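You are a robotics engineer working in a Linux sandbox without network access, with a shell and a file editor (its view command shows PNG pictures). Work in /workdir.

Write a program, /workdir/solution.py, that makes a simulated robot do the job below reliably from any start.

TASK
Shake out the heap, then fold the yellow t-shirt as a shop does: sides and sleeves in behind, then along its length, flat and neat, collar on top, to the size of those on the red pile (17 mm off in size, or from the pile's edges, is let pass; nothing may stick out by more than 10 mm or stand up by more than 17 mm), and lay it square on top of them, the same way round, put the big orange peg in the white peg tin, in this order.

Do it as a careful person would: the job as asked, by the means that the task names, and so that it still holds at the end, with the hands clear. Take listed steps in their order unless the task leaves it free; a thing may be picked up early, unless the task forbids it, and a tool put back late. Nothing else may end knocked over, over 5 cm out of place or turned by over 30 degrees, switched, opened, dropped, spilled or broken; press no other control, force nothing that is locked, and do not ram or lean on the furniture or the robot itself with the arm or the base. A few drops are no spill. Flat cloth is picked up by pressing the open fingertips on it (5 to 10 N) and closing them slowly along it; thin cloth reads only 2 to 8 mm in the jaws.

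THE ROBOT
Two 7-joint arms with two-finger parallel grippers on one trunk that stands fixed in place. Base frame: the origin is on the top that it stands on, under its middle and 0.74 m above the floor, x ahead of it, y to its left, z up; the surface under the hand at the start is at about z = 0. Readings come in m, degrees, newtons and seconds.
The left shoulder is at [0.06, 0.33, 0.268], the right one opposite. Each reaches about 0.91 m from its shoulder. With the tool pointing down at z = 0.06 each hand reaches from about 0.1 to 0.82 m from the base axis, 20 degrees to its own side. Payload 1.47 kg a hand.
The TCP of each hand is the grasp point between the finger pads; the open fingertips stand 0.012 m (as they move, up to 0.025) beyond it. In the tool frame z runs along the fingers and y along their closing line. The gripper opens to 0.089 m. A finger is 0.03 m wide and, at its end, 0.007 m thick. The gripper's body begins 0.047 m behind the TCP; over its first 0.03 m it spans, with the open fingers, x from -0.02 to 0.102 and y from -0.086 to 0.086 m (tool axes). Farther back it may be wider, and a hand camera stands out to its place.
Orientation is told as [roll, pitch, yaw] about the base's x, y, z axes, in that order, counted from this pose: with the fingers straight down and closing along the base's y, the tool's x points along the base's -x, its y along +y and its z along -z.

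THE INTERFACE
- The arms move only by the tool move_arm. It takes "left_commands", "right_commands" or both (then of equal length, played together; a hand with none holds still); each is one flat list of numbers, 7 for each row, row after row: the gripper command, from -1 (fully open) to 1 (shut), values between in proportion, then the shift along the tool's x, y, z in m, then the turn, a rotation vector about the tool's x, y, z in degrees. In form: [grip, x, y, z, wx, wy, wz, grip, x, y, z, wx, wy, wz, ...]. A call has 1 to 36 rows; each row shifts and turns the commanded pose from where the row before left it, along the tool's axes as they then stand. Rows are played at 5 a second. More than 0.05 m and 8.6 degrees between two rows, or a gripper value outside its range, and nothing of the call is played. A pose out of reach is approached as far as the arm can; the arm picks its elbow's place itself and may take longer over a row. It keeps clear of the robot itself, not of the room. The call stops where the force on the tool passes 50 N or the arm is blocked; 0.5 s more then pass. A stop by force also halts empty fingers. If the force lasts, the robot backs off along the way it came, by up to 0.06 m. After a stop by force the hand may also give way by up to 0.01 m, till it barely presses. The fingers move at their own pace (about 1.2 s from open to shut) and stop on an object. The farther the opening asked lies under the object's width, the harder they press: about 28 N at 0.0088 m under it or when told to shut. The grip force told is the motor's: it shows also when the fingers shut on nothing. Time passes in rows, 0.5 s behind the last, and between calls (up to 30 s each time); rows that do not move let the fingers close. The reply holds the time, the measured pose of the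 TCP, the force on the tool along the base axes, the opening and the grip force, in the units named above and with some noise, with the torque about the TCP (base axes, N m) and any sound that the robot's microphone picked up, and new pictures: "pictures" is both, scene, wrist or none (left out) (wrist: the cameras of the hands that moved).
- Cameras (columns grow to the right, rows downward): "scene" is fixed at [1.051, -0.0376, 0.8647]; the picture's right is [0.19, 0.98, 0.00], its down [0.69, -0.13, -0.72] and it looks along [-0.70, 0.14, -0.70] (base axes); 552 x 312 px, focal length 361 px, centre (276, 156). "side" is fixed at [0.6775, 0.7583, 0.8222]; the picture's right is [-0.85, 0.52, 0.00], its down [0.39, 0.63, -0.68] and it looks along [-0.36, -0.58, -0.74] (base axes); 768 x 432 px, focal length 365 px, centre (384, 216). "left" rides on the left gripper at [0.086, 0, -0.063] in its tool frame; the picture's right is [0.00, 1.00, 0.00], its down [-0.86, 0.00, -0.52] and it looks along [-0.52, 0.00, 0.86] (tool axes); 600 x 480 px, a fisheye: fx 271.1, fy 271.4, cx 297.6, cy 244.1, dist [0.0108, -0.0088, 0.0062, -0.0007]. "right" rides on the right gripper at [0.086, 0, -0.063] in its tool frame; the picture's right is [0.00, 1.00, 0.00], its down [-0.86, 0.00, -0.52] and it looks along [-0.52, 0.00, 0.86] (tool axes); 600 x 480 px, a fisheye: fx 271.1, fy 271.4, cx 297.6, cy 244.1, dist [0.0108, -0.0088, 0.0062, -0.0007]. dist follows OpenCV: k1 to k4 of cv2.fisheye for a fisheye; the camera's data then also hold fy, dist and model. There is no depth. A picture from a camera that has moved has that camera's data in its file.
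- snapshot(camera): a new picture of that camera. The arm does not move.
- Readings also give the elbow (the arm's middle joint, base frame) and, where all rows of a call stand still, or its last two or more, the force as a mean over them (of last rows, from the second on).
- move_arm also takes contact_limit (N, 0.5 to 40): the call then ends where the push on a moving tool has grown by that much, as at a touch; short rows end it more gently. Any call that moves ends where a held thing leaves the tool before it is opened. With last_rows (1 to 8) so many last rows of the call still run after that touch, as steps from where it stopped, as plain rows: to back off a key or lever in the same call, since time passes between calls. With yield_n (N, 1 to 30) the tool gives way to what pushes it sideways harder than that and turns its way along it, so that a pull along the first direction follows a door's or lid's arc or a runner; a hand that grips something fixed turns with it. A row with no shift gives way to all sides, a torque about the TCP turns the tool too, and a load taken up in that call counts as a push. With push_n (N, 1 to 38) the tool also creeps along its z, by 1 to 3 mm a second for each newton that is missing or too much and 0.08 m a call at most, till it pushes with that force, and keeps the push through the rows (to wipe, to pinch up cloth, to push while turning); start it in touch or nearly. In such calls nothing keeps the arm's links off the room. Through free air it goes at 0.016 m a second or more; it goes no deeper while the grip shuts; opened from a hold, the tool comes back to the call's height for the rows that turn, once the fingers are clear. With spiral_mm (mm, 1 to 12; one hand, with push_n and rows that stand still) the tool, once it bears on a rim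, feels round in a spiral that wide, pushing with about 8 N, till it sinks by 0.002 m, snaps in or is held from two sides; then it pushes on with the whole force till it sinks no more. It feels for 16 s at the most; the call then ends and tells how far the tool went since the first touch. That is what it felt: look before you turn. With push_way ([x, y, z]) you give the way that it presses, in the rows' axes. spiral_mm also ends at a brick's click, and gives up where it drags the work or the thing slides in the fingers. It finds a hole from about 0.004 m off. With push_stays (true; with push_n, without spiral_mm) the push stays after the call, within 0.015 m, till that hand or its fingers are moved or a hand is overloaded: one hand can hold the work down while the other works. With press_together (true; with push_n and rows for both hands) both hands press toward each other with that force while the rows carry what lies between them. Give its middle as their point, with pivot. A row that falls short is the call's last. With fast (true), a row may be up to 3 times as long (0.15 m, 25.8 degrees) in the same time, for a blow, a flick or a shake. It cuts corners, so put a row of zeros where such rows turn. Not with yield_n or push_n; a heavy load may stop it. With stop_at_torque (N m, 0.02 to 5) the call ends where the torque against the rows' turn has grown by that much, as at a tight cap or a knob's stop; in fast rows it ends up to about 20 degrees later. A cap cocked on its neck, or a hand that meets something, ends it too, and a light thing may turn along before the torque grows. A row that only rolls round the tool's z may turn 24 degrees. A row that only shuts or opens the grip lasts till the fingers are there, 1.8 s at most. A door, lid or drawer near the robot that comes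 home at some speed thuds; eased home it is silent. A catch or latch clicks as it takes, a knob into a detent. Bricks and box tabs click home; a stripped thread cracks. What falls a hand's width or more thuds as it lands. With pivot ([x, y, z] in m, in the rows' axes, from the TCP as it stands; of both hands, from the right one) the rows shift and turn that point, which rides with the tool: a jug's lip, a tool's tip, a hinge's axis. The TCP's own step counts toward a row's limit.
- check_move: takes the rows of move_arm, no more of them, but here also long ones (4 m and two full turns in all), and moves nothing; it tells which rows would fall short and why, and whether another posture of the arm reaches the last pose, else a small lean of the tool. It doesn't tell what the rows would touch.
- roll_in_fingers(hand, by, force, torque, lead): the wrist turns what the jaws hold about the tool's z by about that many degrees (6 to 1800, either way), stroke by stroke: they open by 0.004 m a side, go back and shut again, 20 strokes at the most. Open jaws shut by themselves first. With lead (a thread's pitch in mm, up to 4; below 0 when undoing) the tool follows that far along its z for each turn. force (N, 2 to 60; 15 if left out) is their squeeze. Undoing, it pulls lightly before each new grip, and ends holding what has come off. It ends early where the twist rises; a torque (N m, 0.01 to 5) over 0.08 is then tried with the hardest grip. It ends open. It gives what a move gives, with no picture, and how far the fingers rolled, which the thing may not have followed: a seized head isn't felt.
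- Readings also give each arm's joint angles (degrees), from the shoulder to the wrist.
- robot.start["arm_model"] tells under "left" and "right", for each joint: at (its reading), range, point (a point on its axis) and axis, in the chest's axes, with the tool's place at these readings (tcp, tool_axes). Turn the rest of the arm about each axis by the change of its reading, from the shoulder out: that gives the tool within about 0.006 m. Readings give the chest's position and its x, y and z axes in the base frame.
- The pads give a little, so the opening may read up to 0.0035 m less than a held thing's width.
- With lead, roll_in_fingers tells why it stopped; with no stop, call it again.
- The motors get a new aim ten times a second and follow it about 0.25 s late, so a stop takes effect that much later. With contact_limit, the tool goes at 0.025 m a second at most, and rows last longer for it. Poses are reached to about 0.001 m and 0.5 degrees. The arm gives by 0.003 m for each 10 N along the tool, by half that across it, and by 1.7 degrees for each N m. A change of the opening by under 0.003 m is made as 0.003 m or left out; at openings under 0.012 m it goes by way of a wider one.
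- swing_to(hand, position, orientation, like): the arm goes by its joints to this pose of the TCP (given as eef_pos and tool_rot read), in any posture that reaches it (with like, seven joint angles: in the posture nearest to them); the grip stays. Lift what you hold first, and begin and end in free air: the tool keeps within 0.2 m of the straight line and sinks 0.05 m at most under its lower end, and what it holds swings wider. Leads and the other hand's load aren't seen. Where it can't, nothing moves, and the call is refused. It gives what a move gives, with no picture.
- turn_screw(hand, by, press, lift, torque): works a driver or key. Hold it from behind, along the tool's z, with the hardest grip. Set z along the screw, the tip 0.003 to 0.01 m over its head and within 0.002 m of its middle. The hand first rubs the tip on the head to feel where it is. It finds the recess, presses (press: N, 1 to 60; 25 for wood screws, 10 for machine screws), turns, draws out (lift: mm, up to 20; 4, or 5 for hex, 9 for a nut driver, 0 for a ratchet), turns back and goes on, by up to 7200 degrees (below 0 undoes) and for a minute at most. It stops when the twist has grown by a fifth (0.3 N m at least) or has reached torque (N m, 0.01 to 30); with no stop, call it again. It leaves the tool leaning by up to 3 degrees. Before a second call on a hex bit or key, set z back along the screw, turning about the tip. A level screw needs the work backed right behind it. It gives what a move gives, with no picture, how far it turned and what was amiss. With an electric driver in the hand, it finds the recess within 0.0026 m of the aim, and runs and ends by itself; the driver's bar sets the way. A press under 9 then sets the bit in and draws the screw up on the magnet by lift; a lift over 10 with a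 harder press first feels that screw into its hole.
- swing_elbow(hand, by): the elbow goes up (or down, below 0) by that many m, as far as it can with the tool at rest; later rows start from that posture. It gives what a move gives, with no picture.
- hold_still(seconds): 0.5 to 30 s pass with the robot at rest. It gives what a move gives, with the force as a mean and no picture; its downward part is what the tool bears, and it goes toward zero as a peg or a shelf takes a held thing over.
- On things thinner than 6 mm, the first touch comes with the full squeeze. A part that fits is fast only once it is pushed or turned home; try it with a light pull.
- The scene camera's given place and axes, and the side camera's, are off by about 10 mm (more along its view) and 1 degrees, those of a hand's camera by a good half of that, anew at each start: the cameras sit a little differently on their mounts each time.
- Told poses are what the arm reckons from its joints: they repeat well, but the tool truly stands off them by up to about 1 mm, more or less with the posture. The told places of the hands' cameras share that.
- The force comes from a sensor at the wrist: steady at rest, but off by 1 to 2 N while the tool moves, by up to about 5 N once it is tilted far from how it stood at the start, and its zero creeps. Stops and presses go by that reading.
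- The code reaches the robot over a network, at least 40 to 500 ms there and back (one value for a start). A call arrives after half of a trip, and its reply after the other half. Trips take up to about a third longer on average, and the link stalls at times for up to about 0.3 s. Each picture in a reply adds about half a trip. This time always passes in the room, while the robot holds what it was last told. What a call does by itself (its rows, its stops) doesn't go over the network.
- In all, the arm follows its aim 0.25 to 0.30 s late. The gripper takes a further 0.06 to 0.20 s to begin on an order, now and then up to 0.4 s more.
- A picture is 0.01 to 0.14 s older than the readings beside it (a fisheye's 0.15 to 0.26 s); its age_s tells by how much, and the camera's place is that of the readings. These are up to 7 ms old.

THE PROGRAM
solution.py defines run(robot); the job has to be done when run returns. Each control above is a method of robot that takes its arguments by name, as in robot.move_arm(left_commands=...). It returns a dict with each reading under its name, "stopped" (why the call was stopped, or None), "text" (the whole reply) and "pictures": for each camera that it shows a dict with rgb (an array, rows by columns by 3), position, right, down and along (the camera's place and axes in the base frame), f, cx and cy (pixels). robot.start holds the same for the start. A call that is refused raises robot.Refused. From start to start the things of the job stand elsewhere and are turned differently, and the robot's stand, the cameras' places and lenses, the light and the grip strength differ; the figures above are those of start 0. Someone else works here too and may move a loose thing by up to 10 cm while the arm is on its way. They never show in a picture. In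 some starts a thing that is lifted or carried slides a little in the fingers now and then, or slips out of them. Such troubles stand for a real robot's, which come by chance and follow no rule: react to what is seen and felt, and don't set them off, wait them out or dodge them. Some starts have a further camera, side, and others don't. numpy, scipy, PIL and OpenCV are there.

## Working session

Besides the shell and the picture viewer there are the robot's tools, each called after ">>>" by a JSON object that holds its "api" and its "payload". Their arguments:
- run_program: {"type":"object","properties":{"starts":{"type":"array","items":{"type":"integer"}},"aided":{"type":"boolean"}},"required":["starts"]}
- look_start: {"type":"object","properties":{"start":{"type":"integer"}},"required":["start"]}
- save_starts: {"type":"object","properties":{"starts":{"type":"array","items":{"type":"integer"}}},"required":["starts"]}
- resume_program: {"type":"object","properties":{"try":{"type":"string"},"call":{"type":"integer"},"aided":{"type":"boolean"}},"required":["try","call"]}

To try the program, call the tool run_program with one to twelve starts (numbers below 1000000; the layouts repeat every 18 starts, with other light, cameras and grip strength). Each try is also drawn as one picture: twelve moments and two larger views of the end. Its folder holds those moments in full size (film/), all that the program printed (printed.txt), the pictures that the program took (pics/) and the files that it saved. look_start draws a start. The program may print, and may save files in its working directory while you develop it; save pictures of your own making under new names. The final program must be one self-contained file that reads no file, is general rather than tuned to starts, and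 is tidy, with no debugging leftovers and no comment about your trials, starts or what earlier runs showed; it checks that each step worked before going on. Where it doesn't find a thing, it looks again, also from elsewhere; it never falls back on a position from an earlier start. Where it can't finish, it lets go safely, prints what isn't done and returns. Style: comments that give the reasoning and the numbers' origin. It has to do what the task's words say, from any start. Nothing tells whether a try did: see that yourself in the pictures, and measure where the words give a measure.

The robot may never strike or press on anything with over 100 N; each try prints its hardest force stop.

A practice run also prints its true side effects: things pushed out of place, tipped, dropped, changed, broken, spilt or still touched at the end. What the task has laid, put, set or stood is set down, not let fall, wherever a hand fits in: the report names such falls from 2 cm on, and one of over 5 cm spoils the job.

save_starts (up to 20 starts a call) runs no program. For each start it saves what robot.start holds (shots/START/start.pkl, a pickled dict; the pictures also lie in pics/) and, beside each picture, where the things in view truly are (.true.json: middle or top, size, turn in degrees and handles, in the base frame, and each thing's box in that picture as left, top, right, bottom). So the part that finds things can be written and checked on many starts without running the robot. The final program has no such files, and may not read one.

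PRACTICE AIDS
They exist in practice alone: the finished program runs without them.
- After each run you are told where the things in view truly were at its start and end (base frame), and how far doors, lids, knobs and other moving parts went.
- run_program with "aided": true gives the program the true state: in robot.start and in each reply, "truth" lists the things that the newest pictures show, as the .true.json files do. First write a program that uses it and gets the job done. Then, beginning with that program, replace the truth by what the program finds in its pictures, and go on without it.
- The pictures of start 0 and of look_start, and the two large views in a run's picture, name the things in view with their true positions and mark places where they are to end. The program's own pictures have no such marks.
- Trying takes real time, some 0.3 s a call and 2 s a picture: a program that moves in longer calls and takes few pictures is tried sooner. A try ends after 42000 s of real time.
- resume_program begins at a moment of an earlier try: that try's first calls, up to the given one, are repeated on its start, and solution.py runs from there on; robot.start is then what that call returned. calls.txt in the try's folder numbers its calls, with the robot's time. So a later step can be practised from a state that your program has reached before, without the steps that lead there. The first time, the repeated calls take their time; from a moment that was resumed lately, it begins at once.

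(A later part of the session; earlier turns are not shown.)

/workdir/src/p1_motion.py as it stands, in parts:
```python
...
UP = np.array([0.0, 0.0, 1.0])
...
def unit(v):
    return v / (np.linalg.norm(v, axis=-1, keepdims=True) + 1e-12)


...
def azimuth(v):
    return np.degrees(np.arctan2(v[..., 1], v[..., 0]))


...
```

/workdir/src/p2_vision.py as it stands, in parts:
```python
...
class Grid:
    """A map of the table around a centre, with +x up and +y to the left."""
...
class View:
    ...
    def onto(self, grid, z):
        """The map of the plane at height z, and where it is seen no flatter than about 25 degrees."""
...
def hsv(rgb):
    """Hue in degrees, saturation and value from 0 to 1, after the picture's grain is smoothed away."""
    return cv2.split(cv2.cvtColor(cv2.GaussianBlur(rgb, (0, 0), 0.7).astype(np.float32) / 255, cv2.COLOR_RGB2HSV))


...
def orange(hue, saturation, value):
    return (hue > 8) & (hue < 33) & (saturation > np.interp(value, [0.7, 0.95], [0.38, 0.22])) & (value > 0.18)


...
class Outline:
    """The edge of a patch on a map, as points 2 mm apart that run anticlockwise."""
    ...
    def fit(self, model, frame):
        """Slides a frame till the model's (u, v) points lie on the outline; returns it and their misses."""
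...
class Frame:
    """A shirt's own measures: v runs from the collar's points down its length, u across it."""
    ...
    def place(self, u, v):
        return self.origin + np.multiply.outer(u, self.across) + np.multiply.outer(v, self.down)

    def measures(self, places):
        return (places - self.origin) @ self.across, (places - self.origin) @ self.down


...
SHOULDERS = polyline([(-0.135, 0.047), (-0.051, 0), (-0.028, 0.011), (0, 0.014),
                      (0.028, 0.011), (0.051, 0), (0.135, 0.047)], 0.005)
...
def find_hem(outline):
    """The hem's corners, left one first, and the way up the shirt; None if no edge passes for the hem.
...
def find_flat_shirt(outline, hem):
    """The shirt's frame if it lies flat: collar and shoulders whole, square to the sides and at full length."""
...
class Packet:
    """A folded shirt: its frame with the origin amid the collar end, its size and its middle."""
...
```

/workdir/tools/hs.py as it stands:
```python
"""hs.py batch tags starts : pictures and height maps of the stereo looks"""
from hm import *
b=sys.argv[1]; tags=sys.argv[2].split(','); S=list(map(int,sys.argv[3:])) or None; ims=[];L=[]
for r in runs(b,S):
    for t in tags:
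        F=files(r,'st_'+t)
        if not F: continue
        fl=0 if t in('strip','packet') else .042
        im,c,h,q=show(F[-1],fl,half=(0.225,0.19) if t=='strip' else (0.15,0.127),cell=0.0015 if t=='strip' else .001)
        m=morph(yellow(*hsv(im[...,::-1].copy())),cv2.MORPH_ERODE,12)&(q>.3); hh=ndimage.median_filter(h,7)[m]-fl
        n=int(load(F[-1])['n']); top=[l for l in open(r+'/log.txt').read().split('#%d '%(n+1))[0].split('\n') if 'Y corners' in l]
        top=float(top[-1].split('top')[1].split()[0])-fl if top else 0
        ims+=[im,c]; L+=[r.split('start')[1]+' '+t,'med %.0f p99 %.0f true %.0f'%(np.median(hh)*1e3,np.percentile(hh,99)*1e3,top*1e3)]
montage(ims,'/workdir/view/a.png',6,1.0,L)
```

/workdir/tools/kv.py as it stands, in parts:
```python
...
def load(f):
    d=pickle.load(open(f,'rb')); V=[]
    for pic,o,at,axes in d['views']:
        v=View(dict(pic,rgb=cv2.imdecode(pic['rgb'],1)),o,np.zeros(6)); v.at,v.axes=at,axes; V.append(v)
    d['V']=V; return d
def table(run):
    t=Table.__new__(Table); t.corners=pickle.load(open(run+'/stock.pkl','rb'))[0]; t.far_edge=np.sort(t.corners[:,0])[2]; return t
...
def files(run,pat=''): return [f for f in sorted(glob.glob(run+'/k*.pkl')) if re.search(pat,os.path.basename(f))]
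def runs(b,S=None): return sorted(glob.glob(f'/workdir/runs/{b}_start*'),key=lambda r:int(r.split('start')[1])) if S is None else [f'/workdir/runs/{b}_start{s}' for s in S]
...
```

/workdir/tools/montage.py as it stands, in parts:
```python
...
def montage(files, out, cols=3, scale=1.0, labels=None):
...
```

```bash
cd /workdir; ls runs/020_start16/pics | tail -4; cat tools/montage.py; python3 - <<'E'
import sys; sys.path.insert(0,'tools')
from montage import montage
import cv2,glob
ims=[];L=[]
for s in (4,16):
    F=sorted(glob.glob(f'runs/020_start{s}/pics/*.png'))[-4:]
    for f in F: ims.append(cv2.imread(f)); L.append(f[5:])
montage(ims,'view/a.png',4,0.7,L)
E
```

```text
144_right.json
144_right.png
146_right.json
146_right.png
import sys, cv2, numpy as np
def montage(files, out, cols=3, scale=1.0, labels=None):
    ims=[cv2.imread(f) if isinstance(f,str) else f for f in files]
    h=max(i.shape[0] for i in ims); w=max(i.shape[1] for i in ims)
    h=int(h*scale); w=int(w*scale)
    rows=(len(ims)+cols-1)//cols
    M=np.zeros((rows*h,cols*w,3),np.uint8)
    for k,i in enumerate(ims):
        if scale!=1: i=cv2.resize(i,None,fx=scale,fy=scale,interpolation=cv2.INTER_AREA if scale<1 else cv2.INTER_CUBIC)
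        i=i[:h,:w].copy()
        lab=labels[k] if labels else (files[k].split('/')[-1] if isinstance(files[k],str) else str(k))
        cv2.putText(i,lab,(3,14),cv2.FONT_HERSHEY_SIMPLEX,0.45,(0,0,0),3);cv2.putText(i,lab,(3,14),cv2.FONT_HERSHEY_SIMPLEX,0.45,(255,255,255),1)
        M[(k//cols)*h:(k//cols)*h+i.shape[0],(k%cols)*w:(k%cols)*w+i.shape[1]]=i
    cv2.imwrite(out,M)
if __name__=='__main__':
    montage(sys.argv[4:],sys.argv[1],int(sys.argv[2]),float(sys.argv[3]))
```

View /workdir/view/a.png

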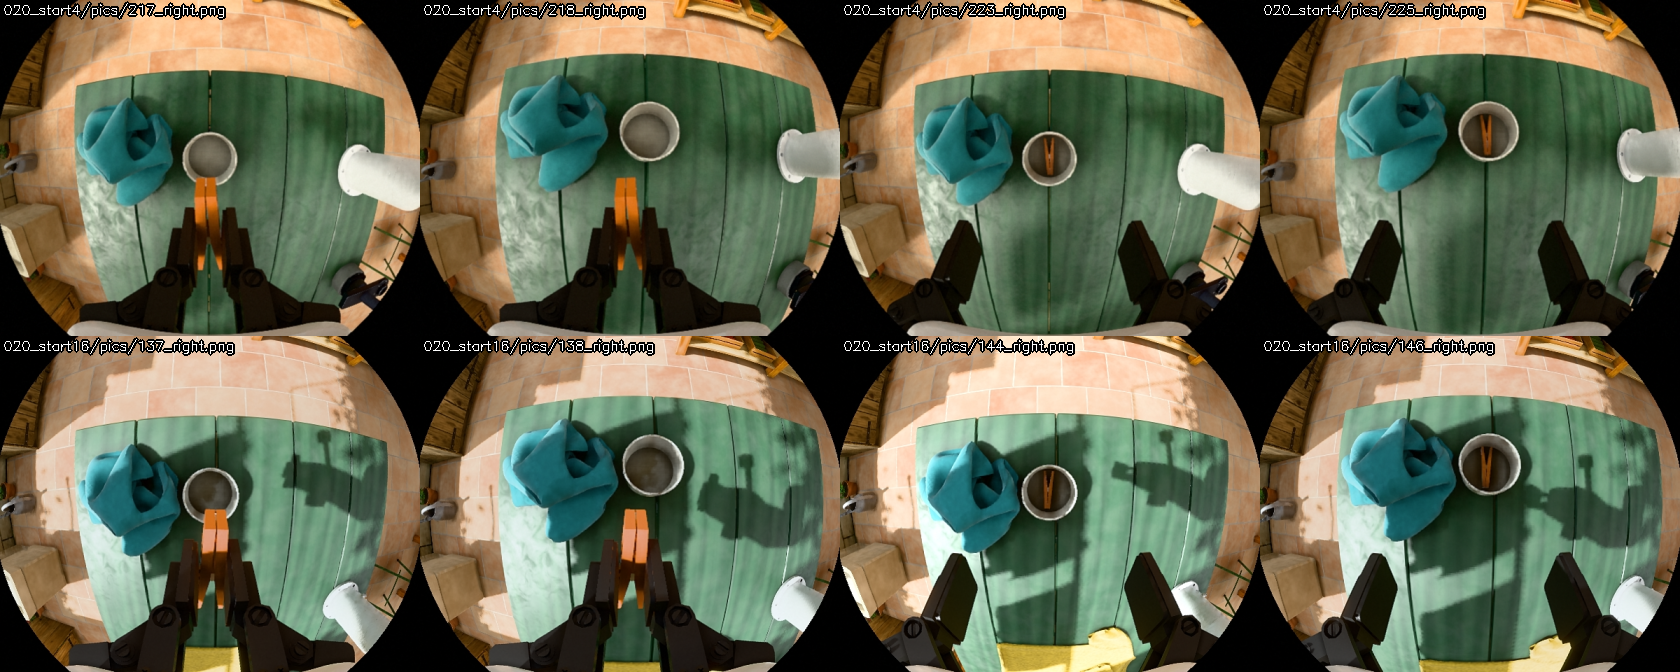

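```bash
cd /workdir/tools; time python3 hs.py 020 strip,packet,stack 0 7 17 2 1 9
```

```text
real	0m18.903s
user	0m17.630s
sys	0m0.536s
```

View /workdir/view/a.png

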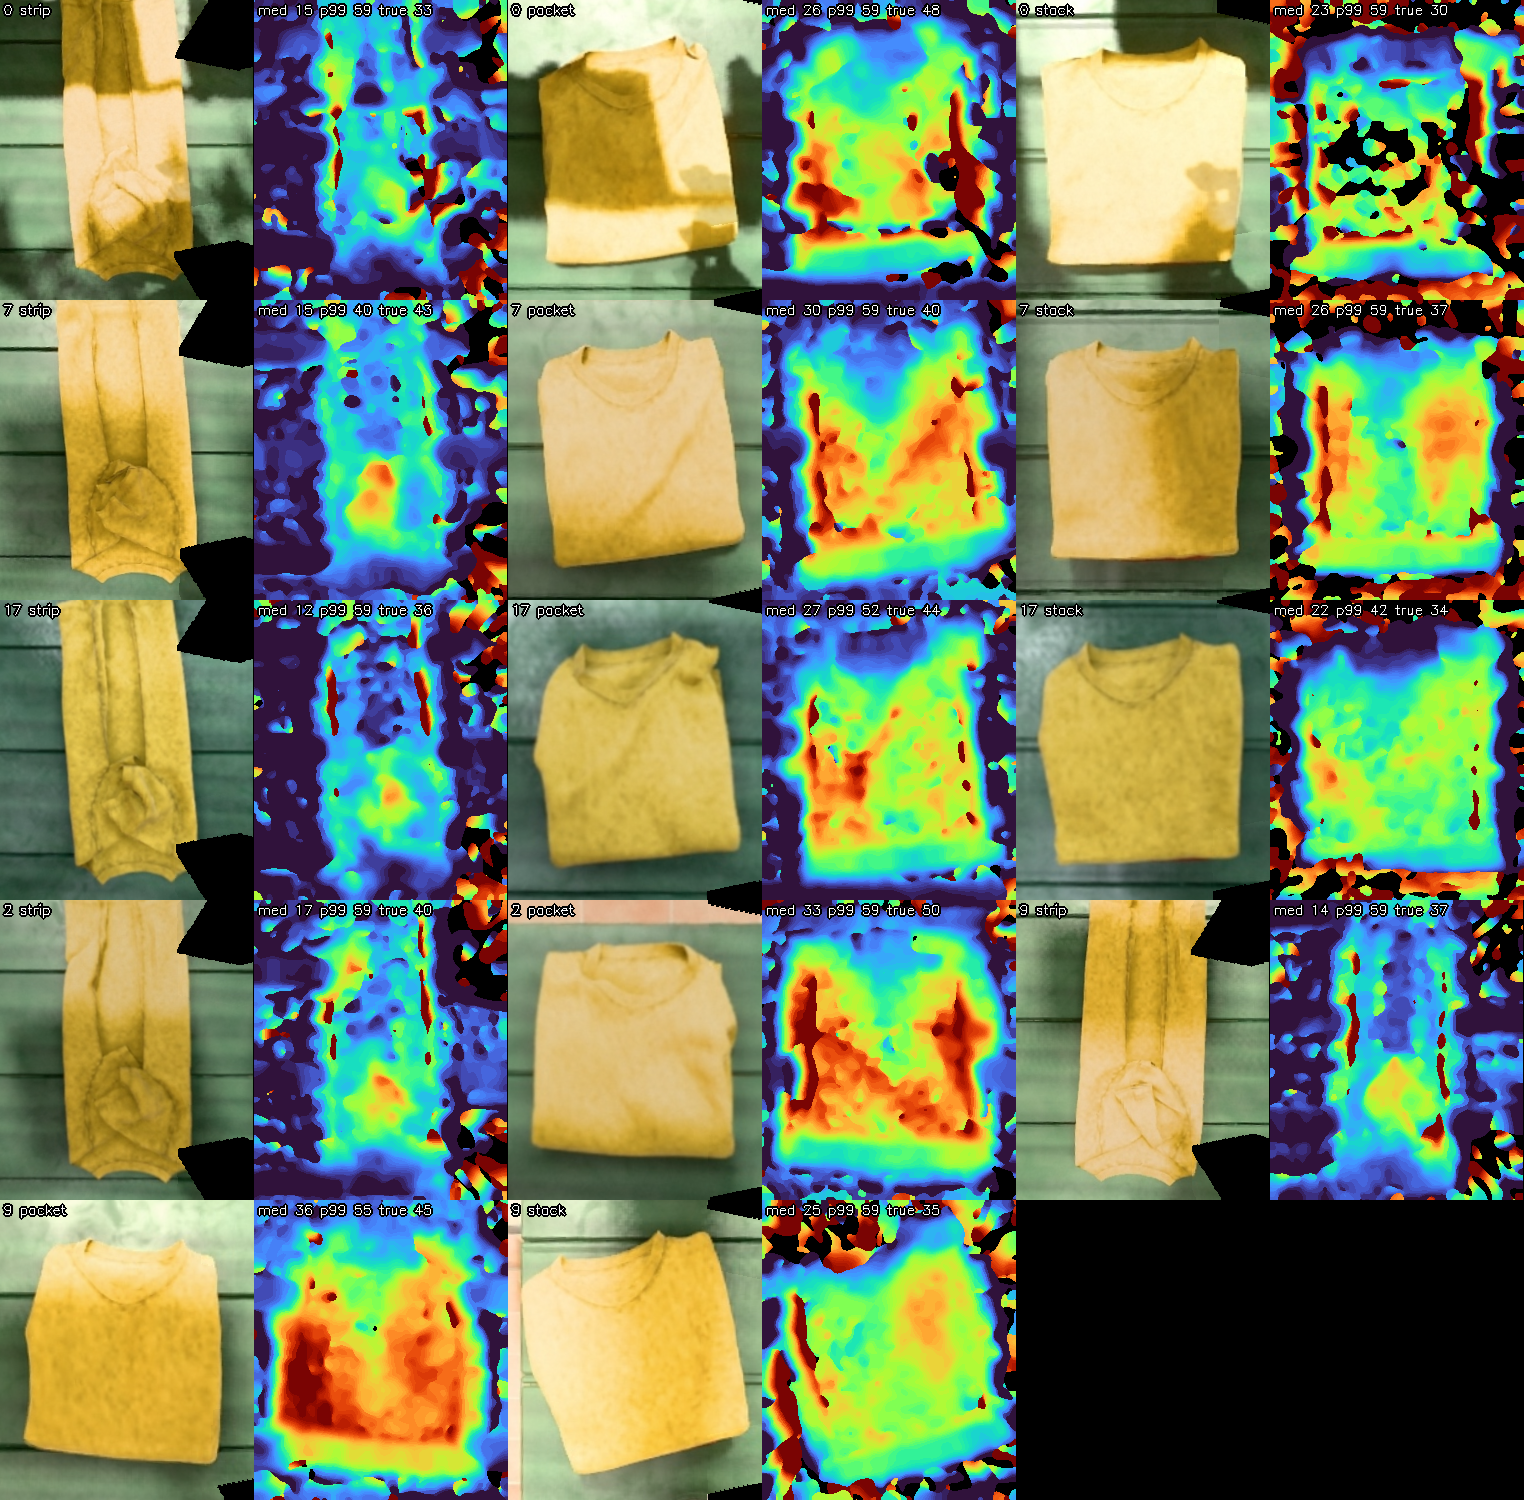

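```bash
cd /workdir/tools; cat > /tmp/m1.py <<'E'
import sys; sys.path.insert(0,'/workdir/tools')
from kv import *
def O(f):
    d=load(f); o=Outline.__new__(Outline); o.points=d['outline']; p=o.points
    s=np.cross(p,np.roll(p,-1,0))[:,2]/2; o.centre=s@(p+np.roll(p,-1,0))/3/s.sum(); o.area=abs(s.sum())
    o.normals=unit(np.cross(np.roll(p,-3,0)-np.roll(p,3,0),UP)); o.tree=cKDTree(p); return o
if __name__=='__main__':
  for r in runs('020'):
    F=files(r,'fold_sides'); G=files(r,'free_sleeves')
    if len(F)<2: continue
    o=O(G[-1]); hem=find_hem(o); sh=hem and find_flat_shirt(o,hem)
    if not sh: print(r,'no flat'); continue
    pile=Packet(O(files(r,'find_pile')[0]))
    out=[]
    for f in F:
        o2=O(f); u,v=sh.measures(o2.points)
        out.append([[round(1000*s*np.max(s*u[np.abs(v-a)<.006])) for a in (.06,.11,.2,.3,.37)] for s in (1,-1)])
    o2=O(F[1]); u,v=sh.measures(o2.points)
    col,m=o2.fit(SHOULDERS[np.abs(SHOULDERS[:,0])<0.075],Frame(sh.place(0,v.min()),sh.down))
    u0,v0=sh.measures(o.points)
    print(r[-7:],'aim %.0f'%((pile.width+.01)*500),'az %.0f'%azimuth(sh.down),'L1',out[0][0],'L2',out[1][0],'R2',out[1][1],'collar',np.round(np.array(sh.measures(col.origin))*1000),'len %.0f %.0f'%(v0.max()*1e3,(v.max()-v.min())*1e3), 'pile %.3f %.3f'%(pile.width,pile.length))
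E
python3 /tmp/m1.py; cp /tmp/m1.py /workdir/tools/m1.py; grep -h -E "PACKET" /workdir/runs/020_start{0,7,17,9}/log.txt
```

```text
_start0 aim 91 az 4 L1 [99, 101, 100, 98, 92] L2 [94, 95, 95, 95, 90] R2 [-84, -86, -88, -86, -83] collar [-2.  5.] len 440 440 pile 0.173 0.213
_start2 aim 92 az 1 L1 [93, 96, 97, 94, 91] L2 [92, 96, 97, 93, 89] R2 [-94, -93, -90, -91, -87] collar [1. 2.] len 432 440 pile 0.175 0.214
_start4 aim 92 az 1 L1 [97, 98, 96, 95, 94] L2 [97, 97, 95, 94, 91] R2 [-94, -92, -90, -89, -90] collar [3. 5.] len 437 444 pile 0.174 0.212
_start5 aim 90 az 1 L1 [89, 91, 92, 89, 85] L2 [88, 91, 91, 88, 84] R2 [-96, -95, -95, -88, -85] collar [0. 2.] len 436 439 pile 0.170 0.210
_start7 aim 92 az 4 L1 [97, 95, 93, 94, 93] L2 [96, 94, 93, 94, 92] R2 [-96, -94, -94, -90, -86] collar [1. 3.] len 431 446 pile 0.175 0.214
_start9 aim 92 az -3 L1 [95, 94, 93, 92, 91] L2 [94, 93, 93, 92, 91] R2 [-92, -95, -95, -92, -87] collar [1. 3.] len 436 444 pile 0.174 0.213
start13 aim 94 az 1 L1 [96, 95, 91, 89, 90] L2 [93, 93, 90, 86, 85] R2 [-101, -102, -102, -101, -102] collar [-0.  5.] len 442 449 pile 0.177 0.216
start17 aim 93 az 5 L1 [95, 98, 97, 94, 90] L2 [95, 97, 97, 94, 91] R2 [-89, -89, -89, -86, -82] collar [3. 3.] len 431 437 pile 0.176 0.214
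   PACKET [0.24  0.527] collar az -18.7  0.173 x 0.213 out 0.002
   PACKET [0.516 0.006] collar az 6.0  0.188 x 0.221 out 0.008
   PACKET [0.239 0.527] collar az -18.7  0.173 x 0.213 out 0.002
   PACKET [0.239 0.527] collar az -18.7  0.173 x 0.212 out 0.002
   PACKET [0.401 0.475] collar az -16.9  0.173 x 0.211 out 0.002
   PACKET [0.365 0.253] collar az -0.3  0.174 x 0.211 out 0.002
   PACKET [0.365 0.253] collar az -0.2  0.174 x 0.211 out 0.002
   PACKET [0.375 0.253] collar az -1.4  0.198 x 0.230 out 0.008
   PACKET [0.376 0.253] collar az -1.3  0.197 x 0.229 out 0.010
   PACKET [0.376 0.253] collar az -1.4  0.198 x 0.230 out 0.008
   PACKET [0.379 0.497] collar az -16.8  0.198 x 0.229 out 0.003
   PACKET [0.369 0.48 ] collar az -19.4  0.197 x 0.229 out 0.004
   PACKET [0.243 0.523] collar az -19.4  0.199 x 0.228 out 0.004
   PACKET [0.291 0.522] collar az 9.0  0.175 x 0.214 out 0.002
   PACKET [0.529 0.053] collar az 8.3  0.194 x 0.222 out 0.001
   PACKET [0.29  0.522] collar az 9.0  0.174 x 0.213 out 0.002
   PACKET [0.291 0.521] collar az 9.0  0.175 x 0.215 out 0.002
   PACKET [0.344 0.53 ] collar az 10.6  0.175 x 0.214 out 0.002
   PACKET [0.367 0.25 ] collar az 0.4  0.174 x 0.214 out 0.002
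   PACKET [0.367 0.251] collar az 0.3  0.175 x 0.215 out 0.002
   PACKET [0.373 0.25 ] collar az 1.2  0.192 x 0.222 out 0.002
   PACKET [0.374 0.25 ] collar az 1.3  0.191 x 0.223 out 0.002
   PACKET [0.375 0.251] collar az 1.4  0.191 x 0.224 out 0.002
   PACKET [0.306 0.525] collar az 11.7  0.192 x 0.225 out 0.002
   PACKET [0.296 0.522] collar az 12.8  0.192 x 0.223 out 0.001
   PACKET [0.29  0.621] collar az 29.3  0.176 x 0.214 out 0.002
   PACKET [0.523 0.114] collar az 6.2  0.188 x 0.221 out 0.003
   PACKET [0.29  0.621] collar az 29.4  0.176 x 0.214 out 0.002
   PACKET [0.29  0.621] collar az 29.4  0.175 x 0.214 out 0.002
   PACKET [0.361 0.348] collar az 1.0  0.175 x 0.213 out 0.002
   PACKET [0.361 0.349] collar az 1.0  0.175 x 0.214 out 0.002
   PACKET [0.367 0.353] collar az 2.9  0.196 x 0.223 out 0.006
   PACKET [0.367 0.353] collar az 3.6  0.195 x 0.224 out 0.006
   PACKET [0.367 0.353] collar az 3.8  0.194 x 0.223 out 0.005
   PACKET [0.278 0.622] collar az 36.6  0.197 x 0.224 out 0.006
   PACKET [0.295 0.642] collar az 40.1  0.195 x 0.222 out 0.005
   PACKET [0.305 0.631] collar az 40.8  0.196 x 0.223 out 0.005
   PACKET [0.296 0.62 ] collar az 42.7  0.196 x 0.222 out 0.005
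   PACKET [0.283 0.623] collar az -41.8  0.215 x 0.202 out 0.008
   PACKET [0.292 0.398] collar az 13.5  0.174 x 0.213 out 0.001
   PACKET [ 0.523 -0.009] collar az -2.1  0.189 x 0.222 out 0.002
   PACKET [0.292 0.398] collar az 13.5  0.174 x 0.213 out 0.002
   PACKET [0.295 0.402] collar az 15.7  0.202 x 0.221 out 0.004
   PACKET [0.296 0.403] collar az 16.5  0.201 x 0.224 out 0.006
```

```bash
cd /workdir; for s in 13 17 10; do echo == $s; grep -A3 -E "fold_side/take|fold_sides/fold_side" runs/020_start$s/log.txt | grep -v "Y corners" | cut -c1-150 | head -40; done
```

```text
== 13
#63 move_ fold_side/take t=171.9 (+3.9) real 14 
      l [0.286 0.086 0.124] yaw 0 lean [ 0. -0.] F [0.1, 0.3, -0.2] o 0.0359 q [15, -24, 32, 151, 17, 50, 34]
      r [ 0.552 -0.174  0.125] yaw -0 lean [-0. -1.] F [0.1, 0.0, -0.3] o 0.0355 q [12, 14, 6, 113, -3, 53, 20]
#64 move_ fold_side/take t=175.0 (+3.1) real 130 
      l [0.286 0.067 0.006] yaw 1 lean [ 0. -7.] F [0.4, 0.1, -0.6] o 0.0032 q [10, 0, 39, 159, 16, 17, 35]
      r [ 0.552 -0.005  0.007] yaw 1 lean [-0. -7.] F [-0.1, 0.0, -0.3] o 0.0029 q [30, 40, 7, 93, -12, 52, 42]
#65 move_ fold_sides/fold_side t=179.3 (+4.3) real 201 
      l [ 0.292 -0.197  0.095] yaw 1 lean [ 1. 26.] F [-0.1, -0.7, 1.4] o 0.03 q [56, 57, 31, 52, -31, 102, 82]
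      r [ 0.554 -0.13   0.096] yaw 1 lean [-0. 30.] F [0.1, 0.3, -0.2] o 0.03 q [-18, 19, 31, 120, 30, 42, -12]
#66 move_ search/views_of t=183.6 (+4.3) real 17 
--
#68 move_ fold_side/take t=188.8 (+3.9) real 9 
      l [ 0.546 -0.139  0.114] yaw 0 lean [-0.  1.] F [0.1, 0.4, -0.3] o 0.0365 q [30, 51, 26, 59, -22, 75, 54]
      r [ 0.267 -0.393  0.114] yaw 1 lean [-0.  1.] F [0.0, 0.0, -0.1] o 0.0359 q [-5, -51, -14, 171, -12, 60, -8]
#69 move_ fold_side/take t=191.9 (+3.1) real 83 
      l [ 0.547 -0.284  0.007] yaw 1 lean [12. -9.] F [0.7, 0.4, -0.6] o 0.0021 q [46, 74, 19, 38, -27, 56, 63]
      r [ 0.267 -0.375  0.007] yaw 1 lean [-0.  7.] F [0.2, 0.2, -0.2] o 0.0025 q [0, -26, -25, 179, -9, 28, -15]
#70 move_ fold_sides/fold_side t=194.4 (+2.5) real 106 
      l [ 0.545 -0.195  0.037] yaw 1 lean [  0. -23.] F [0.4, 0.7, -1.2] o 0.0021 q [17, 55, 36, 81, -19, 37, 51]
      r [ 0.262 -0.154  0.076] yaw 1 lean [  0. -22.] F [-0.3, -0.3, -0.3] o 0.0025 q [16, -14, 36, 152, -7, 57, 54]
#71 move_ fold_sides/fold_side t=197.3 (+2.9) real 79 
      l [ 0.545 -0.149  0.096] yaw 1 lean [  0. -30.] F [0.4, 0.4, -1.3] o 0.03 q [1, 46, 47, 96, -13, 31, 44]
      r [ 0.26  -0.087  0.105] yaw 1 lean [  1. -30.] F [-0.1, -0.1, -0.4] o 0.0304 q [17, 2, 44, 133, -16, 73, 69]
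#72 move_ search/views_of t=201.6 (+4.3) real 15 
== 17
#57 move_ fold_side/take t=144.2 (+3.7) real 9 
      l [0.265 0.332 0.124] yaw 1 lean [ 0. -1.] F [-0.3, 0.4, 0.5] o 0.036 q [15, -58, -18, 171, -16, 66, 13]
      r [0.546 0.092 0.124] yaw 1 lean [-0. -1.] F [-0.4, -0.1, 0.2] o 0.036 q [13, 48, 45, 73, -34, 74, 57]
#58 move_ fold_side/take t=147.3 (+3.1) real 49 
      l [0.266 0.313 0.007] yaw 5 lean [-2. -7.] F [0.0, 0.1, 0.5] o 0.0027 q [18, -28, -29, 180, -14, 28, 10]
      r [0.548 0.249 0.006] yaw 5 lean [9. 4.] F [-0.2, 0.4, 0.7] o 0.0033 q [40, 74, 34, 39, -41, 65, 59]
#59 move_ fold_sides/fold_side t=150.3 (+3.0) real 102 
      l [0.284 0.1   0.066] yaw 5 lean [-1. 11.] F [0.5, 0.5, 0.8] o 0.0027 q [39, -8, 11, 149, -6, 47, 59]
      r [0.554 0.169 0.034] yaw 5 lean [-1. 10.] F [-1.1, 0.5, 0.7] o 0.0033 q [16, 62, 47, 68, -38, 58, 55]
#60 move_ fold_sides/fold_side t=153.2 (+2.9) real 80 
      l [0.289 0.032 0.092] yaw 5 lean [-1. 15.] F [0.0, 0.6, 0.7] o 0.0297 q [41, 3, 15, 132, -9, 59, 67]
      r [0.557 0.125 0.091] yaw 5 lean [-1. 15.] F [-1.4, 0.9, 1.0] o 0.03 q [2, 53, 53, 82, -34, 55, 52]
#61 move_ search/views_of t=157.4 (+4.2) real 16 
--
#62 move_ fold_side/take t=161.3 (+3.9) real 13 
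      l [0.569 0.126 0.114] yaw 2 lean [0. 1.] F [0.2, 0.2, 0.6] o 0.036 q [27, 20, -5, 106, 1, 54, 23]
      r [ 0.31  -0.134  0.114] yaw 2 lean [0. 1.] F [-0.4, -0.2, 0.3] o 0.0363 q [8, -26, 30, 155, 18, 49, 22]
#63 move_ fold_side/take t=164.4 (+3.1) real 120 
      l [ 0.568 -0.026  0.007] yaw 5 lean [-0.  7.] F [0.0, 0.4, 0.9] o 0.0024 q [41, 46, -6, 82, -2, 56, 43]
      r [ 0.309 -0.116  0.007] yaw 5 lean [-1.  7.] F [-0.7, 0.4, 0.7] o 0.0024 q [7, -3, 33, 161, 22, 19, 15]
#64 move_ fold_sides/fold_side t=168.6 (+4.2) real 170 
      l [0.557 0.113 0.092] yaw 5 lean [  1. -15.] F [0.1, 0.3, 0.3] o 0.0303 q [15, 18, 4, 116, 19, 42, 10]
      r [0.288 0.143 0.1  ] yaw 5 lean [  1. -15.] F [0.4, -0.9, -0.7] o 0.0297 q [34, 35, 42, 94, -29, 76, 80]
#65 move_ search/views_of t=172.0 (+3.4) real 16 
== 10
#58 move_ fold_side/take t=155.3 (+4.1) real 11 
      l [0.24  0.344 0.114] yaw 0 lean [ 0. -1.] F [-0.1, -0.4, 0.1] o 0.0355 q [14, -68, -22, 176, -21, 71, 12]
      r [0.505 0.099 0.112] yaw 0 lean [-0. -1.] F [0.2, -0.4, 0.0] o 0.0355 q [39, 35, 6, 84, -5, 63, 47]
#59 move_ fold_side/take t=158.5 (+3.2) real 109 
      l [0.24  0.326 0.007] yaw 0 lean [-6. -7.] F [-0.2, -0.1, -0.1] o 0.0023 q [20, -32, -38, 179, -24, 37, 8]
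      r [0.506 0.252 0.006] yaw -0 lean [6. 1.] F [-0.1, -0.1, 0.1] o 0.002 q [52, 69, 4, 43, -9, 64, 57]
#60 move_ fold_sides/fold_side t=162.1 (+3.6) real 174 
      l [0.237 0.065 0.096] yaw -0 lean [ 0. 30.] F [-0.2, -0.1, 0.1] o 0.0296 q [48, 4, 18, 131, -14, 73, 74]
      r [0.505 0.119 0.096] yaw -0 lean [ 0. 30.] F [0.5, -0.4, -0.2] o 0.03 q [11, 30, 32, 109, 18, 27, 23]
#61 move_ search/views_of t=165.8 (+3.7) real 13 
--
#62 move_ fold_side/take t=169.8 (+4.0) real 12 
      l [0.501 0.131 0.124] yaw -0 lean [-0.  1.] F [-0.1, 0.1, -0.1] o 0.0359 q [38, 8, -14, 121, 2, 51, 23]
      r [ 0.23  -0.128  0.125] yaw 0 lean [-0.  1.] F [0.2, -0.3, 0.1] o 0.0363 q [42, -38, 8, 163, 7, 54, 44]
#63 move_ fold_side/take t=173.2 (+3.4) real 121 
      l [ 0.5   -0.029  0.006] yaw -1 lean [-0.  7.] F [0.0, -0.1, 0.0] o 0.0023 q [50, 37, -10, 99, 2, 49, 40]
      r [ 0.23  -0.11   0.007] yaw -0 lean [-0.  7.] F [0.1, 0.1, 0.1] o 0.0023 q [48, -12, 6, 172, 20, 16, 35]
#64 move_ fold_sides/fold_side t=175.6 (+2.4) real 142 
      l [0.5   0.063 0.045] yaw -1 lean [  0. -20.] F [-0.1, -0.1, -0.1] o 0.0023 q [26, 18, 1, 126, 34, 32, -3]
      r [0.231 0.098 0.089] yaw -1 lean [ -0. -20.] F [-0.1, 0.0, 0.3] o 0.0023 q [51, 24, 23, 106, -15, 72, 82]
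#65 move_ fold_sides/fold_side t=178.8 (+3.2) real 113 
      l [0.501 0.118 0.096] yaw -1 lean [  0. -30.] F [-0.2, 0.0, -0.2] o 0.0296 q [12, 9, 3, 130, 44, 42, -19]
      r [0.231 0.186 0.103] yaw -0 lean [ -0. -30.] F [0.1, -0.1, 0.2] o 0.0304 q [66, 52, 18, 59, -19, 102, 82]
#66 move_ search/views_of t=182.3 (+3.5) real 15 
```

```bash
cd /workdir; for s in 0 7 17 9; do grep "Y corners" runs/020_start$s/log.txt | tail -1; done; python3 - <<'E'
import json,glob
d=json.load(open(glob.glob('shots/0/pics/*left*.true.json')[0]))
T=d if isinstance(d,list) else d.get('things',d)
print({k:v for k,v in d.items() if k!='things'} if isinstance(d,dict) else '')
for t in T: print(t)
E
cat runs/020_start0/printed.txt | tail -20
```

```text
      Y corners [[0.302, 0.398, 0.051], [0.358, 0.599, 0.035], [0.171, 0.651, 0.055], [0.117, 0.476, 0.063]] own [[0.356, 0.562, 0.049], [0.318, 0.495, 0.051], [0.259, 0.531, 0.051], [0.235, 0.492, 0.056]] neck [0.336, 0.487, 0.044] top 0.072 open 0.3
      Y corners [[0.214, 0.409, 0.057], [0.41, 0.456, 0.067], [0.364, 0.635, 0.039], [0.173, 0.585, 0.059]] own [[0.369, 0.584, 0.054], [0.373, 0.511, 0.057], [0.327, 0.471, 0.059], [0.221, 0.559, 0.051]] neck [0.397, 0.544, 0.043] top 0.078 open 0.29
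      Y corners [[0.256, 0.464, 0.057], [0.403, 0.609, 0.059], [0.257, 0.729, 0.048], [0.125, 0.587, 0.061]] own [[0.304, 0.674, 0.051], [0.329, 0.63, 0.053], [0.29, 0.58, 0.058], [0.262, 0.575, 0.048]] neck [0.338, 0.681, 0.043] top 0.076 open 0.3
      Y corners [[0.224, 0.285, 0.054], [0.416, 0.334, 0.058], [0.358, 0.52, 0.046], [0.174, 0.467, 0.046]] own [[0.374, 0.454, 0.05], [0.39, 0.39, 0.049], [0.309, 0.355, 0.051], [0.29, 0.395, 0.051]] neck [0.396, 0.431, 0.043] top 0.077 open 0.29
{'time_s': 0.0}
{'name': 'yellow t-shirt', 'centre': [0.572, 0.541, 0.032], 'corners': [[0.634, 0.43, 0.008], [0.676, 0.51, 0.002], [0.489, 0.631, 0.004], [0.466, 0.579, 0.004]], 'top_z': 0.111, 'own_corners': [[0.494, 0.527, 0.001], [0.565, 0.544, 0.001], [0.633, 0.45, 0.001], [0.508, 0.611, 0.001]], 'lies_open': 0.2, 'neck': [0.658, 0.529, 0.005], 'box': [372, 219, 477, 326]}
{'name': 'big orange peg', 'centre': [0.241, -0.28, 0.008], 'size': [0.068, 0.018, 0.016], 'yaw': 5.0, 'tilt': 0, 'foot_top_z': [0.0, 0.016], 'box': [6, 110, 38, 159]}
{'name': 'white peg tin', 'top': [0.376, -0.403, 0.004], 'size': [0.058, 0.058], 'yaw': 172.0}
{'name': 'folded red t-shirt', 'centre': [0.24, 0.526, 0.031], 'size': [0.189, 0.229, 0.021], 'yaw': -110.0, 'tilt': 0, 'foot_top_z': [0.021, 0.042], 'box': [366, -12, 549, 183]}
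{'name': 'folded red t-shirt', 'centre': [0.236, 0.533, 0.01], 'size': [0.189, 0.229, 0.021], 'yaw': -112.0, 'tilt': 0, 'foot_top_z': [0.0, 0.021], 'box': [375, 32, 457, 163]}
{'name': 'teal swim shorts', 'centre': [0.545, -0.371, 0.031], 'corners': [[0.602, -0.463, 0.008], [0.656, -0.381, 0.008], [0.534, -0.257, 0.022], [0.444, -0.409, 0.006]], 'top_z': 0.106, 'own_corners': [[0.502, -0.339, 0.001], [0.531, -0.451, 0.001], [0.578, -0.413, 0.004], [0.599, -0.378, 0.001]], 'lies_open': 0.24, 'neck': [0.655, -0.394, 0.02], 'box': [11, 221, 69, 301]}
{'name': 'white peg tin', 'centre': [0.376, -0.403, 0.03], 'size': [0.09, 0.09, 0.06], 'yaw': -98.0, 'tilt': 0, 'foot_top_z': [0.0, 0.06], 'box': [-13, 178, 27, 229]}
folded 0.188 x 0.221 out 0.008
stacked 0.198 x 0.230 out 0.008
[ 0.003 -0.02 ] -1.3
patted 0.197 x 0.229 out 0.010
peg ok
real 5699 calls 171
```

```bash
cd /workdir; python3 - <<'E'
import sys; sys.path.insert(0,'tools')
from mock import *
import numpy as np
for n in range(18):
    T=lay(n)
    print(n, *['%s(%.2f,%.2f)'%(k.split()[0]+k.split()[-1][:3],*(v.get('centre') or v.get('top'))[:2]) for k,v in T.items()], 'pegyaw',T['big orange peg']['yaw'])
E
for s in 0 1 2 3 4 5 7 9 10 13 16 17; do echo -n "$s: "; grep STOCK runs/020_start$s/log.txt | sed 's/.*.peg.: array//' | tr -d '\n'; grep -E "KEEP.*(peg)" runs/020_start$s/log.txt | sed 's/.*array//' | tr '\n' ' '; echo; done
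```

```text
0 yellowt-s(0.57,0.54) bigpeg(0.24,-0.28) whitetin(0.38,-0.40) foldedt-s(0.24,0.53) foldedt-s(0.24,0.53) whitetin(0.38,-0.40) tealsho(0.55,-0.37) pegyaw 5.0
1 yellowt-s(0.58,0.58) bigpeg(0.30,-0.25) whitetin(0.37,-0.38) foldedt-s(0.33,0.52) foldedt-s(0.32,0.52) whitetin(0.37,-0.38) tealsho(0.59,-0.37) pegyaw -26.0
2 yellowt-s(0.52,0.47) bigpeg(0.21,-0.23) whitetin(0.32,-0.35) foldedt-s(0.21,0.55) whitetin(0.32,-0.35) foldedt-s(0.20,0.55) tealsho(0.49,-0.37) orangetow(0.74,0.15) pegyaw 10.0
3 yellowt-s(0.62,0.59) bigpeg(0.30,-0.21) whitetin(0.40,-0.33) foldedt-s(0.34,0.57) foldedt-s(0.33,0.58) whitetin(0.40,-0.33) tealsho(0.59,-0.32) pegyaw 7.0
4 yellowt-s(0.59,0.46) bigpeg(0.31,-0.28) whitetin(0.42,-0.35) whitetin(0.42,-0.35) foldedt-s(0.30,0.53) foldedt-s(0.30,0.54) tealsho(0.59,-0.37) pegyaw -2.0
5 yellowt-s(0.60,0.32) bigpeg(0.31,-0.44) whitetin(0.34,-0.54) foldedt-s(0.32,0.40) foldedt-s(0.31,0.41) pegyaw 1.0
6 yellowt-s(0.58,0.57) bigpeg(0.31,-0.16) whitetin(0.39,-0.27) whitetin(0.39,-0.27) tealsho(0.59,-0.27) foldedt-s(0.36,0.66) pegyaw -1.0
7 yellowt-s(0.56,0.56) bigpeg(0.26,-0.23) whitetin(0.33,-0.36) foldedt-s(0.29,0.52) foldedt-s(0.28,0.53) whitetin(0.33,-0.36) pegyaw 14.0
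8 yellowt-s(0.58,0.42) bigpeg(0.31,-0.38) whitetin(0.40,-0.56) foldedt-s(0.35,0.33) foldedt-s(0.35,0.34) whitetin(0.40,-0.56) pegyaw 3.0
9 yellowt-s(0.60,0.41) bigpeg(0.30,-0.41) whitetin(0.37,-0.54) foldedt-s(0.29,0.40) foldedt-s(0.29,0.40) whitetin(0.37,-0.54) tealsho(0.59,-0.52) pegyaw -10.0
10 yellowt-s(0.44,0.66) bigpeg(0.15,-0.18) whitetin(0.27,-0.28) foldedt-s(0.17,0.65) foldedt-s(0.16,0.65) tealsho(0.45,-0.27) orangetow(0.69,0.25) whitetin(0.27,-0.28) pegyaw -3.0
11 yellowt-s(0.58,0.32) bigpeg(0.30,-0.51) whitetin(0.37,-0.63) foldedt-s(0.34,0.26) foldedt-s(0.34,0.27) whitetin(0.37,-0.63) pegyaw -9.0
12 yellowt-s(0.56,0.18) bigpeg(0.26,-0.54) whitetin(0.30,-0.67) orangetow(0.79,-0.15) foldedt-s(0.30,0.20) foldedt-s(0.29,0.20) whitetin(0.30,-0.67) pegyaw -23.0
13 yellowt-s(0.54,0.17) bigpeg(0.25,-0.56) whitetin(0.29,-0.68) whitetin(0.29,-0.68) foldedt-s(0.29,0.22) foldedt-s(0.29,0.22) orangetow(0.79,-0.15) pegyaw 19.0
14 yellowt-s(0.53,0.56) bigpeg(0.20,-0.18) whitetin(0.30,-0.32) foldedt-s(0.24,0.60) orangetow(0.74,0.20) foldedt-s(0.23,0.61) tealsho(0.49,-0.32) whitetin(0.30,-0.32) pegyaw -3.0
15 yellowt-s(0.62,0.44) bigpeg(0.29,-0.41) whitetin(0.34,-0.51) foldedt-s(0.29,0.38) foldedt-s(0.29,0.38) whitetin(0.34,-0.51) pegyaw -15.0
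16 yellowt-s(0.60,0.32) bigpeg(0.30,-0.53) whitetin(0.43,-0.63) foldedt-s(0.32,0.30) foldedt-s(0.31,0.30) whitetin(0.43,-0.63) orangetow(0.84,-0.10) pegyaw -4.0
17 yellowt-s(0.56,0.66) bigpeg(0.26,-0.14) whitetin(0.32,-0.30) tealsho(0.55,-0.27) foldedt-s(0.29,0.62) foldedt-s(0.28,0.62) whitetin(0.32,-0.30) pegyaw -9.0
0: ([ 0.241, -0.281,  0.   ]), 'tin': array([ 0.376, -0.402,  0.   ])}([ 0.238, -0.281]), np.float64(0.0008)) ([ 0.242, -0.28 ]), np.float64(0.0008)) ([ 0.388, -0.405]), np.float64(0.0049)) 
1: ([ 0.298, -0.256,  0.   ]), 'tin': array([ 0.374, -0.382,  0.   ])}([-0.049, -0.152]), np.float64(0.0023)) ([ 0.295, -0.262]), np.float64(0.0011)) 
2: ([ 0.212, -0.229,  0.   ]), 'tin': array([ 0.324, -0.35 ,  0.   ])}([ 0.21, -0.23]), np.float64(0.001)) ([ 0.212, -0.23 ]), np.float64(0.0009)) ([ 0.332, -0.351]), np.float64(0.0039)) 
3: ([ 0.298, -0.217,  0.   ]), 'tin': array([ 0.4  , -0.332,  0.   ])}([-0.045, -0.167]), np.float64(0.0021)) ([ 0.295, -0.221]), np.float64(0.0009)) ([ 0.407, -0.339]), np.float64(0.003)) 
4: ([ 0.309, -0.286,  0.   ]), 'tin': array([ 0.42 , -0.354,  0.   ])}([ 0.308, -0.285]), np.float64(0.0008)) ([ 0.31 , -0.285]), np.float64(0.0009)) 
5: ([ 0.312, -0.435,  0.   ]), 'tin': array([ 0.342, -0.54 ,  0.   ])}
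7: ([ 0.261, -0.231,  0.   ]), 'tin': array([ 0.334, -0.358,  0.   ])}([ 0.259, -0.239]), np.float64(0.001)) ([ 0.26 , -0.239]), np.float64(0.0009)) ([ 0.347, -0.36 ]), np.float64(0.0036)) 
9: ([ 0.302, -0.405,  0.   ]), 'tin': array([ 0.366, -0.534,  0.   ])}([ 0.304, -0.407]), np.float64(0.0007)) ([ 0.305, -0.407]), np.float64(0.0007)) 
10: ([ 0.151, -0.18 ,  0.   ]), 'tin': array([ 0.266, -0.276,  0.   ])}([ 0.156, -0.18 ]), np.float64(0.0008)) ([ 0.158, -0.18 ]), np.float64(0.0008)) ([ 0.282, -0.279]), np.float64(0.0035)) 
13: ([ 0.251, -0.554,  0.   ]), 'tin': array([ 0.296, -0.684,  0.   ])}([ 0.249, -0.556]), np.float64(0.0008)) ([ 0.249, -0.556]), np.float64(0.0009)) ([ 0.307, -0.686]), np.float64(0.0032)) 
16: ([ 0.299, -0.533,  0.   ]), 'tin': array([ 0.438, -0.632,  0.   ])}([-0.055, -0.536]), np.float64(0.0009)) ([-0.076, -0.618]), np.float64(0.006)) ([-0.055,  0.393]), np.float64(0.0004))    KEEP 14 ['find_peg'] [] ([-0.055,  0.161]), np.float64(0.0019))    KEEP 16 ['find_peg'] [] ([-0.053,  0.205]), np.float64(0.0013))    KEEP 18 ['find_peg'] [] ([ 0.297, -0.533]), np.float64(0.0013)) ([-0.055, -0.524]), np.float64(0.001)) ([ 0.299, -0.534]), np.float64(0.0009)) 
17: ([ 0.258, -0.135,  0.   ]), 'tin': array([ 0.316, -0.302,  0.   ])}([ 0.257, -0.135]), np.float64(0.0009)) ([ 0.258, -0.135]), np.float64(0.0009)) ([ 0.33 , -0.303]), np.float64(0.0026)) 
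```

```bash
cd /workdir; for s in 1 9; do grep -v "Y corners" runs/020_start$s/log.txt | tail -32 | cut -c1-170; done
```

```text
#66 move_ put_peg_away/take_peg t=199.2 (+2.2) real 6 
      r [ 0.297 -0.264  0.002] yaw -21 lean [0. 0.] F [0.3, -0.4, 0.3] o 0.0443 q [25, -16, -13, 174, -10, 21, 43]
#67 move_ put_peg_away/take_peg t=201.8 (+2.6) real 10 
      r [ 0.298 -0.264  0.124] yaw -21 lean [-0. -0.] F [0.7, 0.1, 0.5] o 0.0155 q [26, -42, -10, 166, -8, 57, 44]
#68 move_ search/views_of t=203.3 (+1.5) real 11 stopped in row 4 (right hand): the held thing left the tool; the commanded pose is now the measured one
      r [ 0.322 -0.296  0.168] yaw -44 lean [-0. -7.] F [0.3, -0.3, -0.2] o 0.0076 q [17, -39, -3, 156, -10, 65, 63]
      > heard: thud
      > stopped in row 4 (right hand): the held thing left the tool; the commanded pose is now the measured one
Traceback (most recent call last):
  File "solution.py", line 1166, in run
    try: main(robot)
         ~~~~^^^^^^^
  File "solution.py", line 1214, in main
    j.put_peg_away(); print('peg ok', file=sys.stderr)
    ~~~~~~~~~~~~~~^^
  File "solution.py", line 1092, in put_peg_away
    tin = self.find_tin()
  File "solution.py", line 1068, in find_tin
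    return self.search("tin", find)
           ~~~~~~~~~~~^^^^^^^^^^^^^
  File "solution.py", line 757, in search
    found = find(self.views_of(spot), Grid(spot, np.array([0.36, 0.42]), 0.0015))
                 ~~~~~~~~~~~~~^^^^^^
  File "solution.py", line 743, in views_of
    views = (self.look(move.to(spot - 0.02 * outward, 90 * SIDE[hand], 22 * outward, gap))
             ~~~~~~~~~^^^^^^^^^^^^^^^^^^^^^^^^^^^^^^^^^^^^^^^^^^^^^^^^^^^^^^^^^^^^^^^^^^^^
  File "solution.py", line 678, in look
    pictures = move.wait(2).play(pictures="wrist", rows_a_call=30)["pictures"]
               ~~~~~~~~~~~~~~~~~^^^^^^^^^^^^^^^^^^^^^^^^^^^^^^^^^^
  File "solution.py", line 227, in play
    raise Setback(reply["stopped"] or "a hand fell short of its place")
<run_path>.Setback: stopped in row 4 (right hand): the held thing left the tool; the commanded pose is now the measured one
#114 move_ put_peg_away/take_peg t=272.2 (+1.8) real 6 
      r [ 0.307 -0.406  0.003] yaw -8 lean [0. 0.] F [0.3, 0.2, -0.1] o 0.0447 q [20, -16, -45, 170, -30, 24, 10]
#115 move_ put_peg_away/take_peg t=274.4 (+2.2) real 10 
      r [ 0.306 -0.407  0.124] yaw -8 lean [ 0. -0.] F [0.4, -0.1, 0.0] o 0.0151 q [15, -45, -33, 163, -26, 60, 12]
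#116 move_ search/views_of t=275.7 (+1.3) real 7 stopped in row 5 (right hand): the held thing left the tool; the commanded pose is now the measured one
      r [ 0.329 -0.446  0.172] yaw -38 lean [ 0. -8.] F [0.1, 0.0, 0.0] o 0.0081 q [7, -40, -22, 155, -25, 64, 38]
      > heard: thud
      > stopped in row 5 (right hand): the held thing left the tool; the commanded pose is now the measured one
Traceback (most recent call last):
  File "solution.py", line 1166, in run
    try: main(robot)
         ~~~~^^^^^^^
  File "solution.py", line 1214, in main
    j.put_peg_away(); print('peg ok', file=sys.stderr)
    ~~~~~~~~~~~~~~^^
  File "solution.py", line 1092, in put_peg_away
    tin = self.find_tin()
  File "solution.py", line 1068, in find_tin
    return self.search("tin", find)
           ~~~~~~~~~~~^^^^^^^^^^^^^
  File "solution.py", line 757, in search
    found = find(self.views_of(spot), Grid(spot, np.array([0.36, 0.42]), 0.0015))
                 ~~~~~~~~~~~~~^^^^^^
  File "solution.py", line 743, in views_of
    views = (self.look(move.to(spot - 0.02 * outward, 90 * SIDE[hand], 22 * outward, gap))
             ~~~~~~~~~^^^^^^^^^^^^^^^^^^^^^^^^^^^^^^^^^^^^^^^^^^^^^^^^^^^^^^^^^^^^^^^^^^^^
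  File "solution.py", line 678, in look
    pictures = move.wait(2).play(pictures="wrist", rows_a_call=30)["pictures"]
               ~~~~~~~~~~~~~~~~~^^^^^^^^^^^^^^^^^^^^^^^^^^^^^^^^^^
  File "solution.py", line 227, in play
    raise Setback(reply["stopped"] or "a hand fell short of its place")
<run_path>.Setback: stopped in row 5 (right hand): the held thing left the tool; the commanded pose is now the measured one
```

```bash
cd /workdir/tools; cat > /tmp/m2.py <<'E'
import sys; sys.path.insert(0,'/workdir/tools')
from kv import *
ims=[]
r=runs('020',[16])[0]; print(table(r).corners)
for f in files(r,'peg')[:2]+files(r,'peg')[-3:]:
    d=load(f); g=Grid([0.3,-0.533],0.08,0.0006)
    for v in d['V']:
        rgb,seen=v.onto(g,0.012); m=orange(*hsv(rgb)); im=rgb[...,::-1].copy()*seen[...,None]
        cs,_=cv2.findContours(m.astype(np.uint8),0,1); cv2.drawContours(im,cs,-1,(255,0,0),1); ims.append(im)
        h,s,val=hsv(rgb); c=g.shape[0]//2; print(f[-18:],h[c-8:c+8:4,c],s[c-8:c+8:4,c],val[c-8:c+8:4,c])
montage(ims,'/workdir/view/a.png',5,1.0,['']*len(ims))
E
python3 /tmp/m2.py
```

```text
[[-0.104  0.436  0.   ]
 [-0.104 -0.784  0.   ]
 [ 0.742 -0.784  0.   ]
 [ 0.742  0.436  0.   ]]
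6/k11_find_peg.pkl [21.053 20.727 20.44  19.459] [0.485 0.512 0.374 0.295] [0.922 0.843 0.953 0.984]
6/k11_find_peg.pkl [15.556 18.065 21.031 20.44 ] [0.38  0.435 0.455 0.425] [0.835 0.839 0.835 0.839]
6/k12_find_peg.pkl [19.31  18.293 20.26  20.8  ] [0.349 0.333 0.321 0.316] [0.976 0.965 0.941 0.929]
6/k12_find_peg.pkl [20.412 18.75  20.    20.964] [0.391 0.386 0.373 0.355] [0.973 0.976 0.945 0.918]
6/k19_find_peg.pkl [24.96  24.298 23.684 23.67 ] [0.525 0.494 0.452 0.431] [0.933 0.961 0.988 0.992]
6/k19_find_peg.pkl [27.568 27.383 27.534 28.489] [0.652 0.639 0.603 0.558] [0.89  0.914 0.949 0.976]
6/k20_find_peg.pkl [17.6   18.592 17.143 17.746] [0.441 0.444 0.307 0.305] [0.667 0.627 0.894 0.914]
6/k20_find_peg.pkl [18.857 18.261 18.333 18.082] [0.354 0.358 0.355 0.356] [0.776 0.757 0.796 0.804]
6/k21_find_peg.pkl [20.606 21.765 21.98  20.   ] [0.493 0.531 0.543 0.47 ] [0.788 0.753 0.729 0.725]
```

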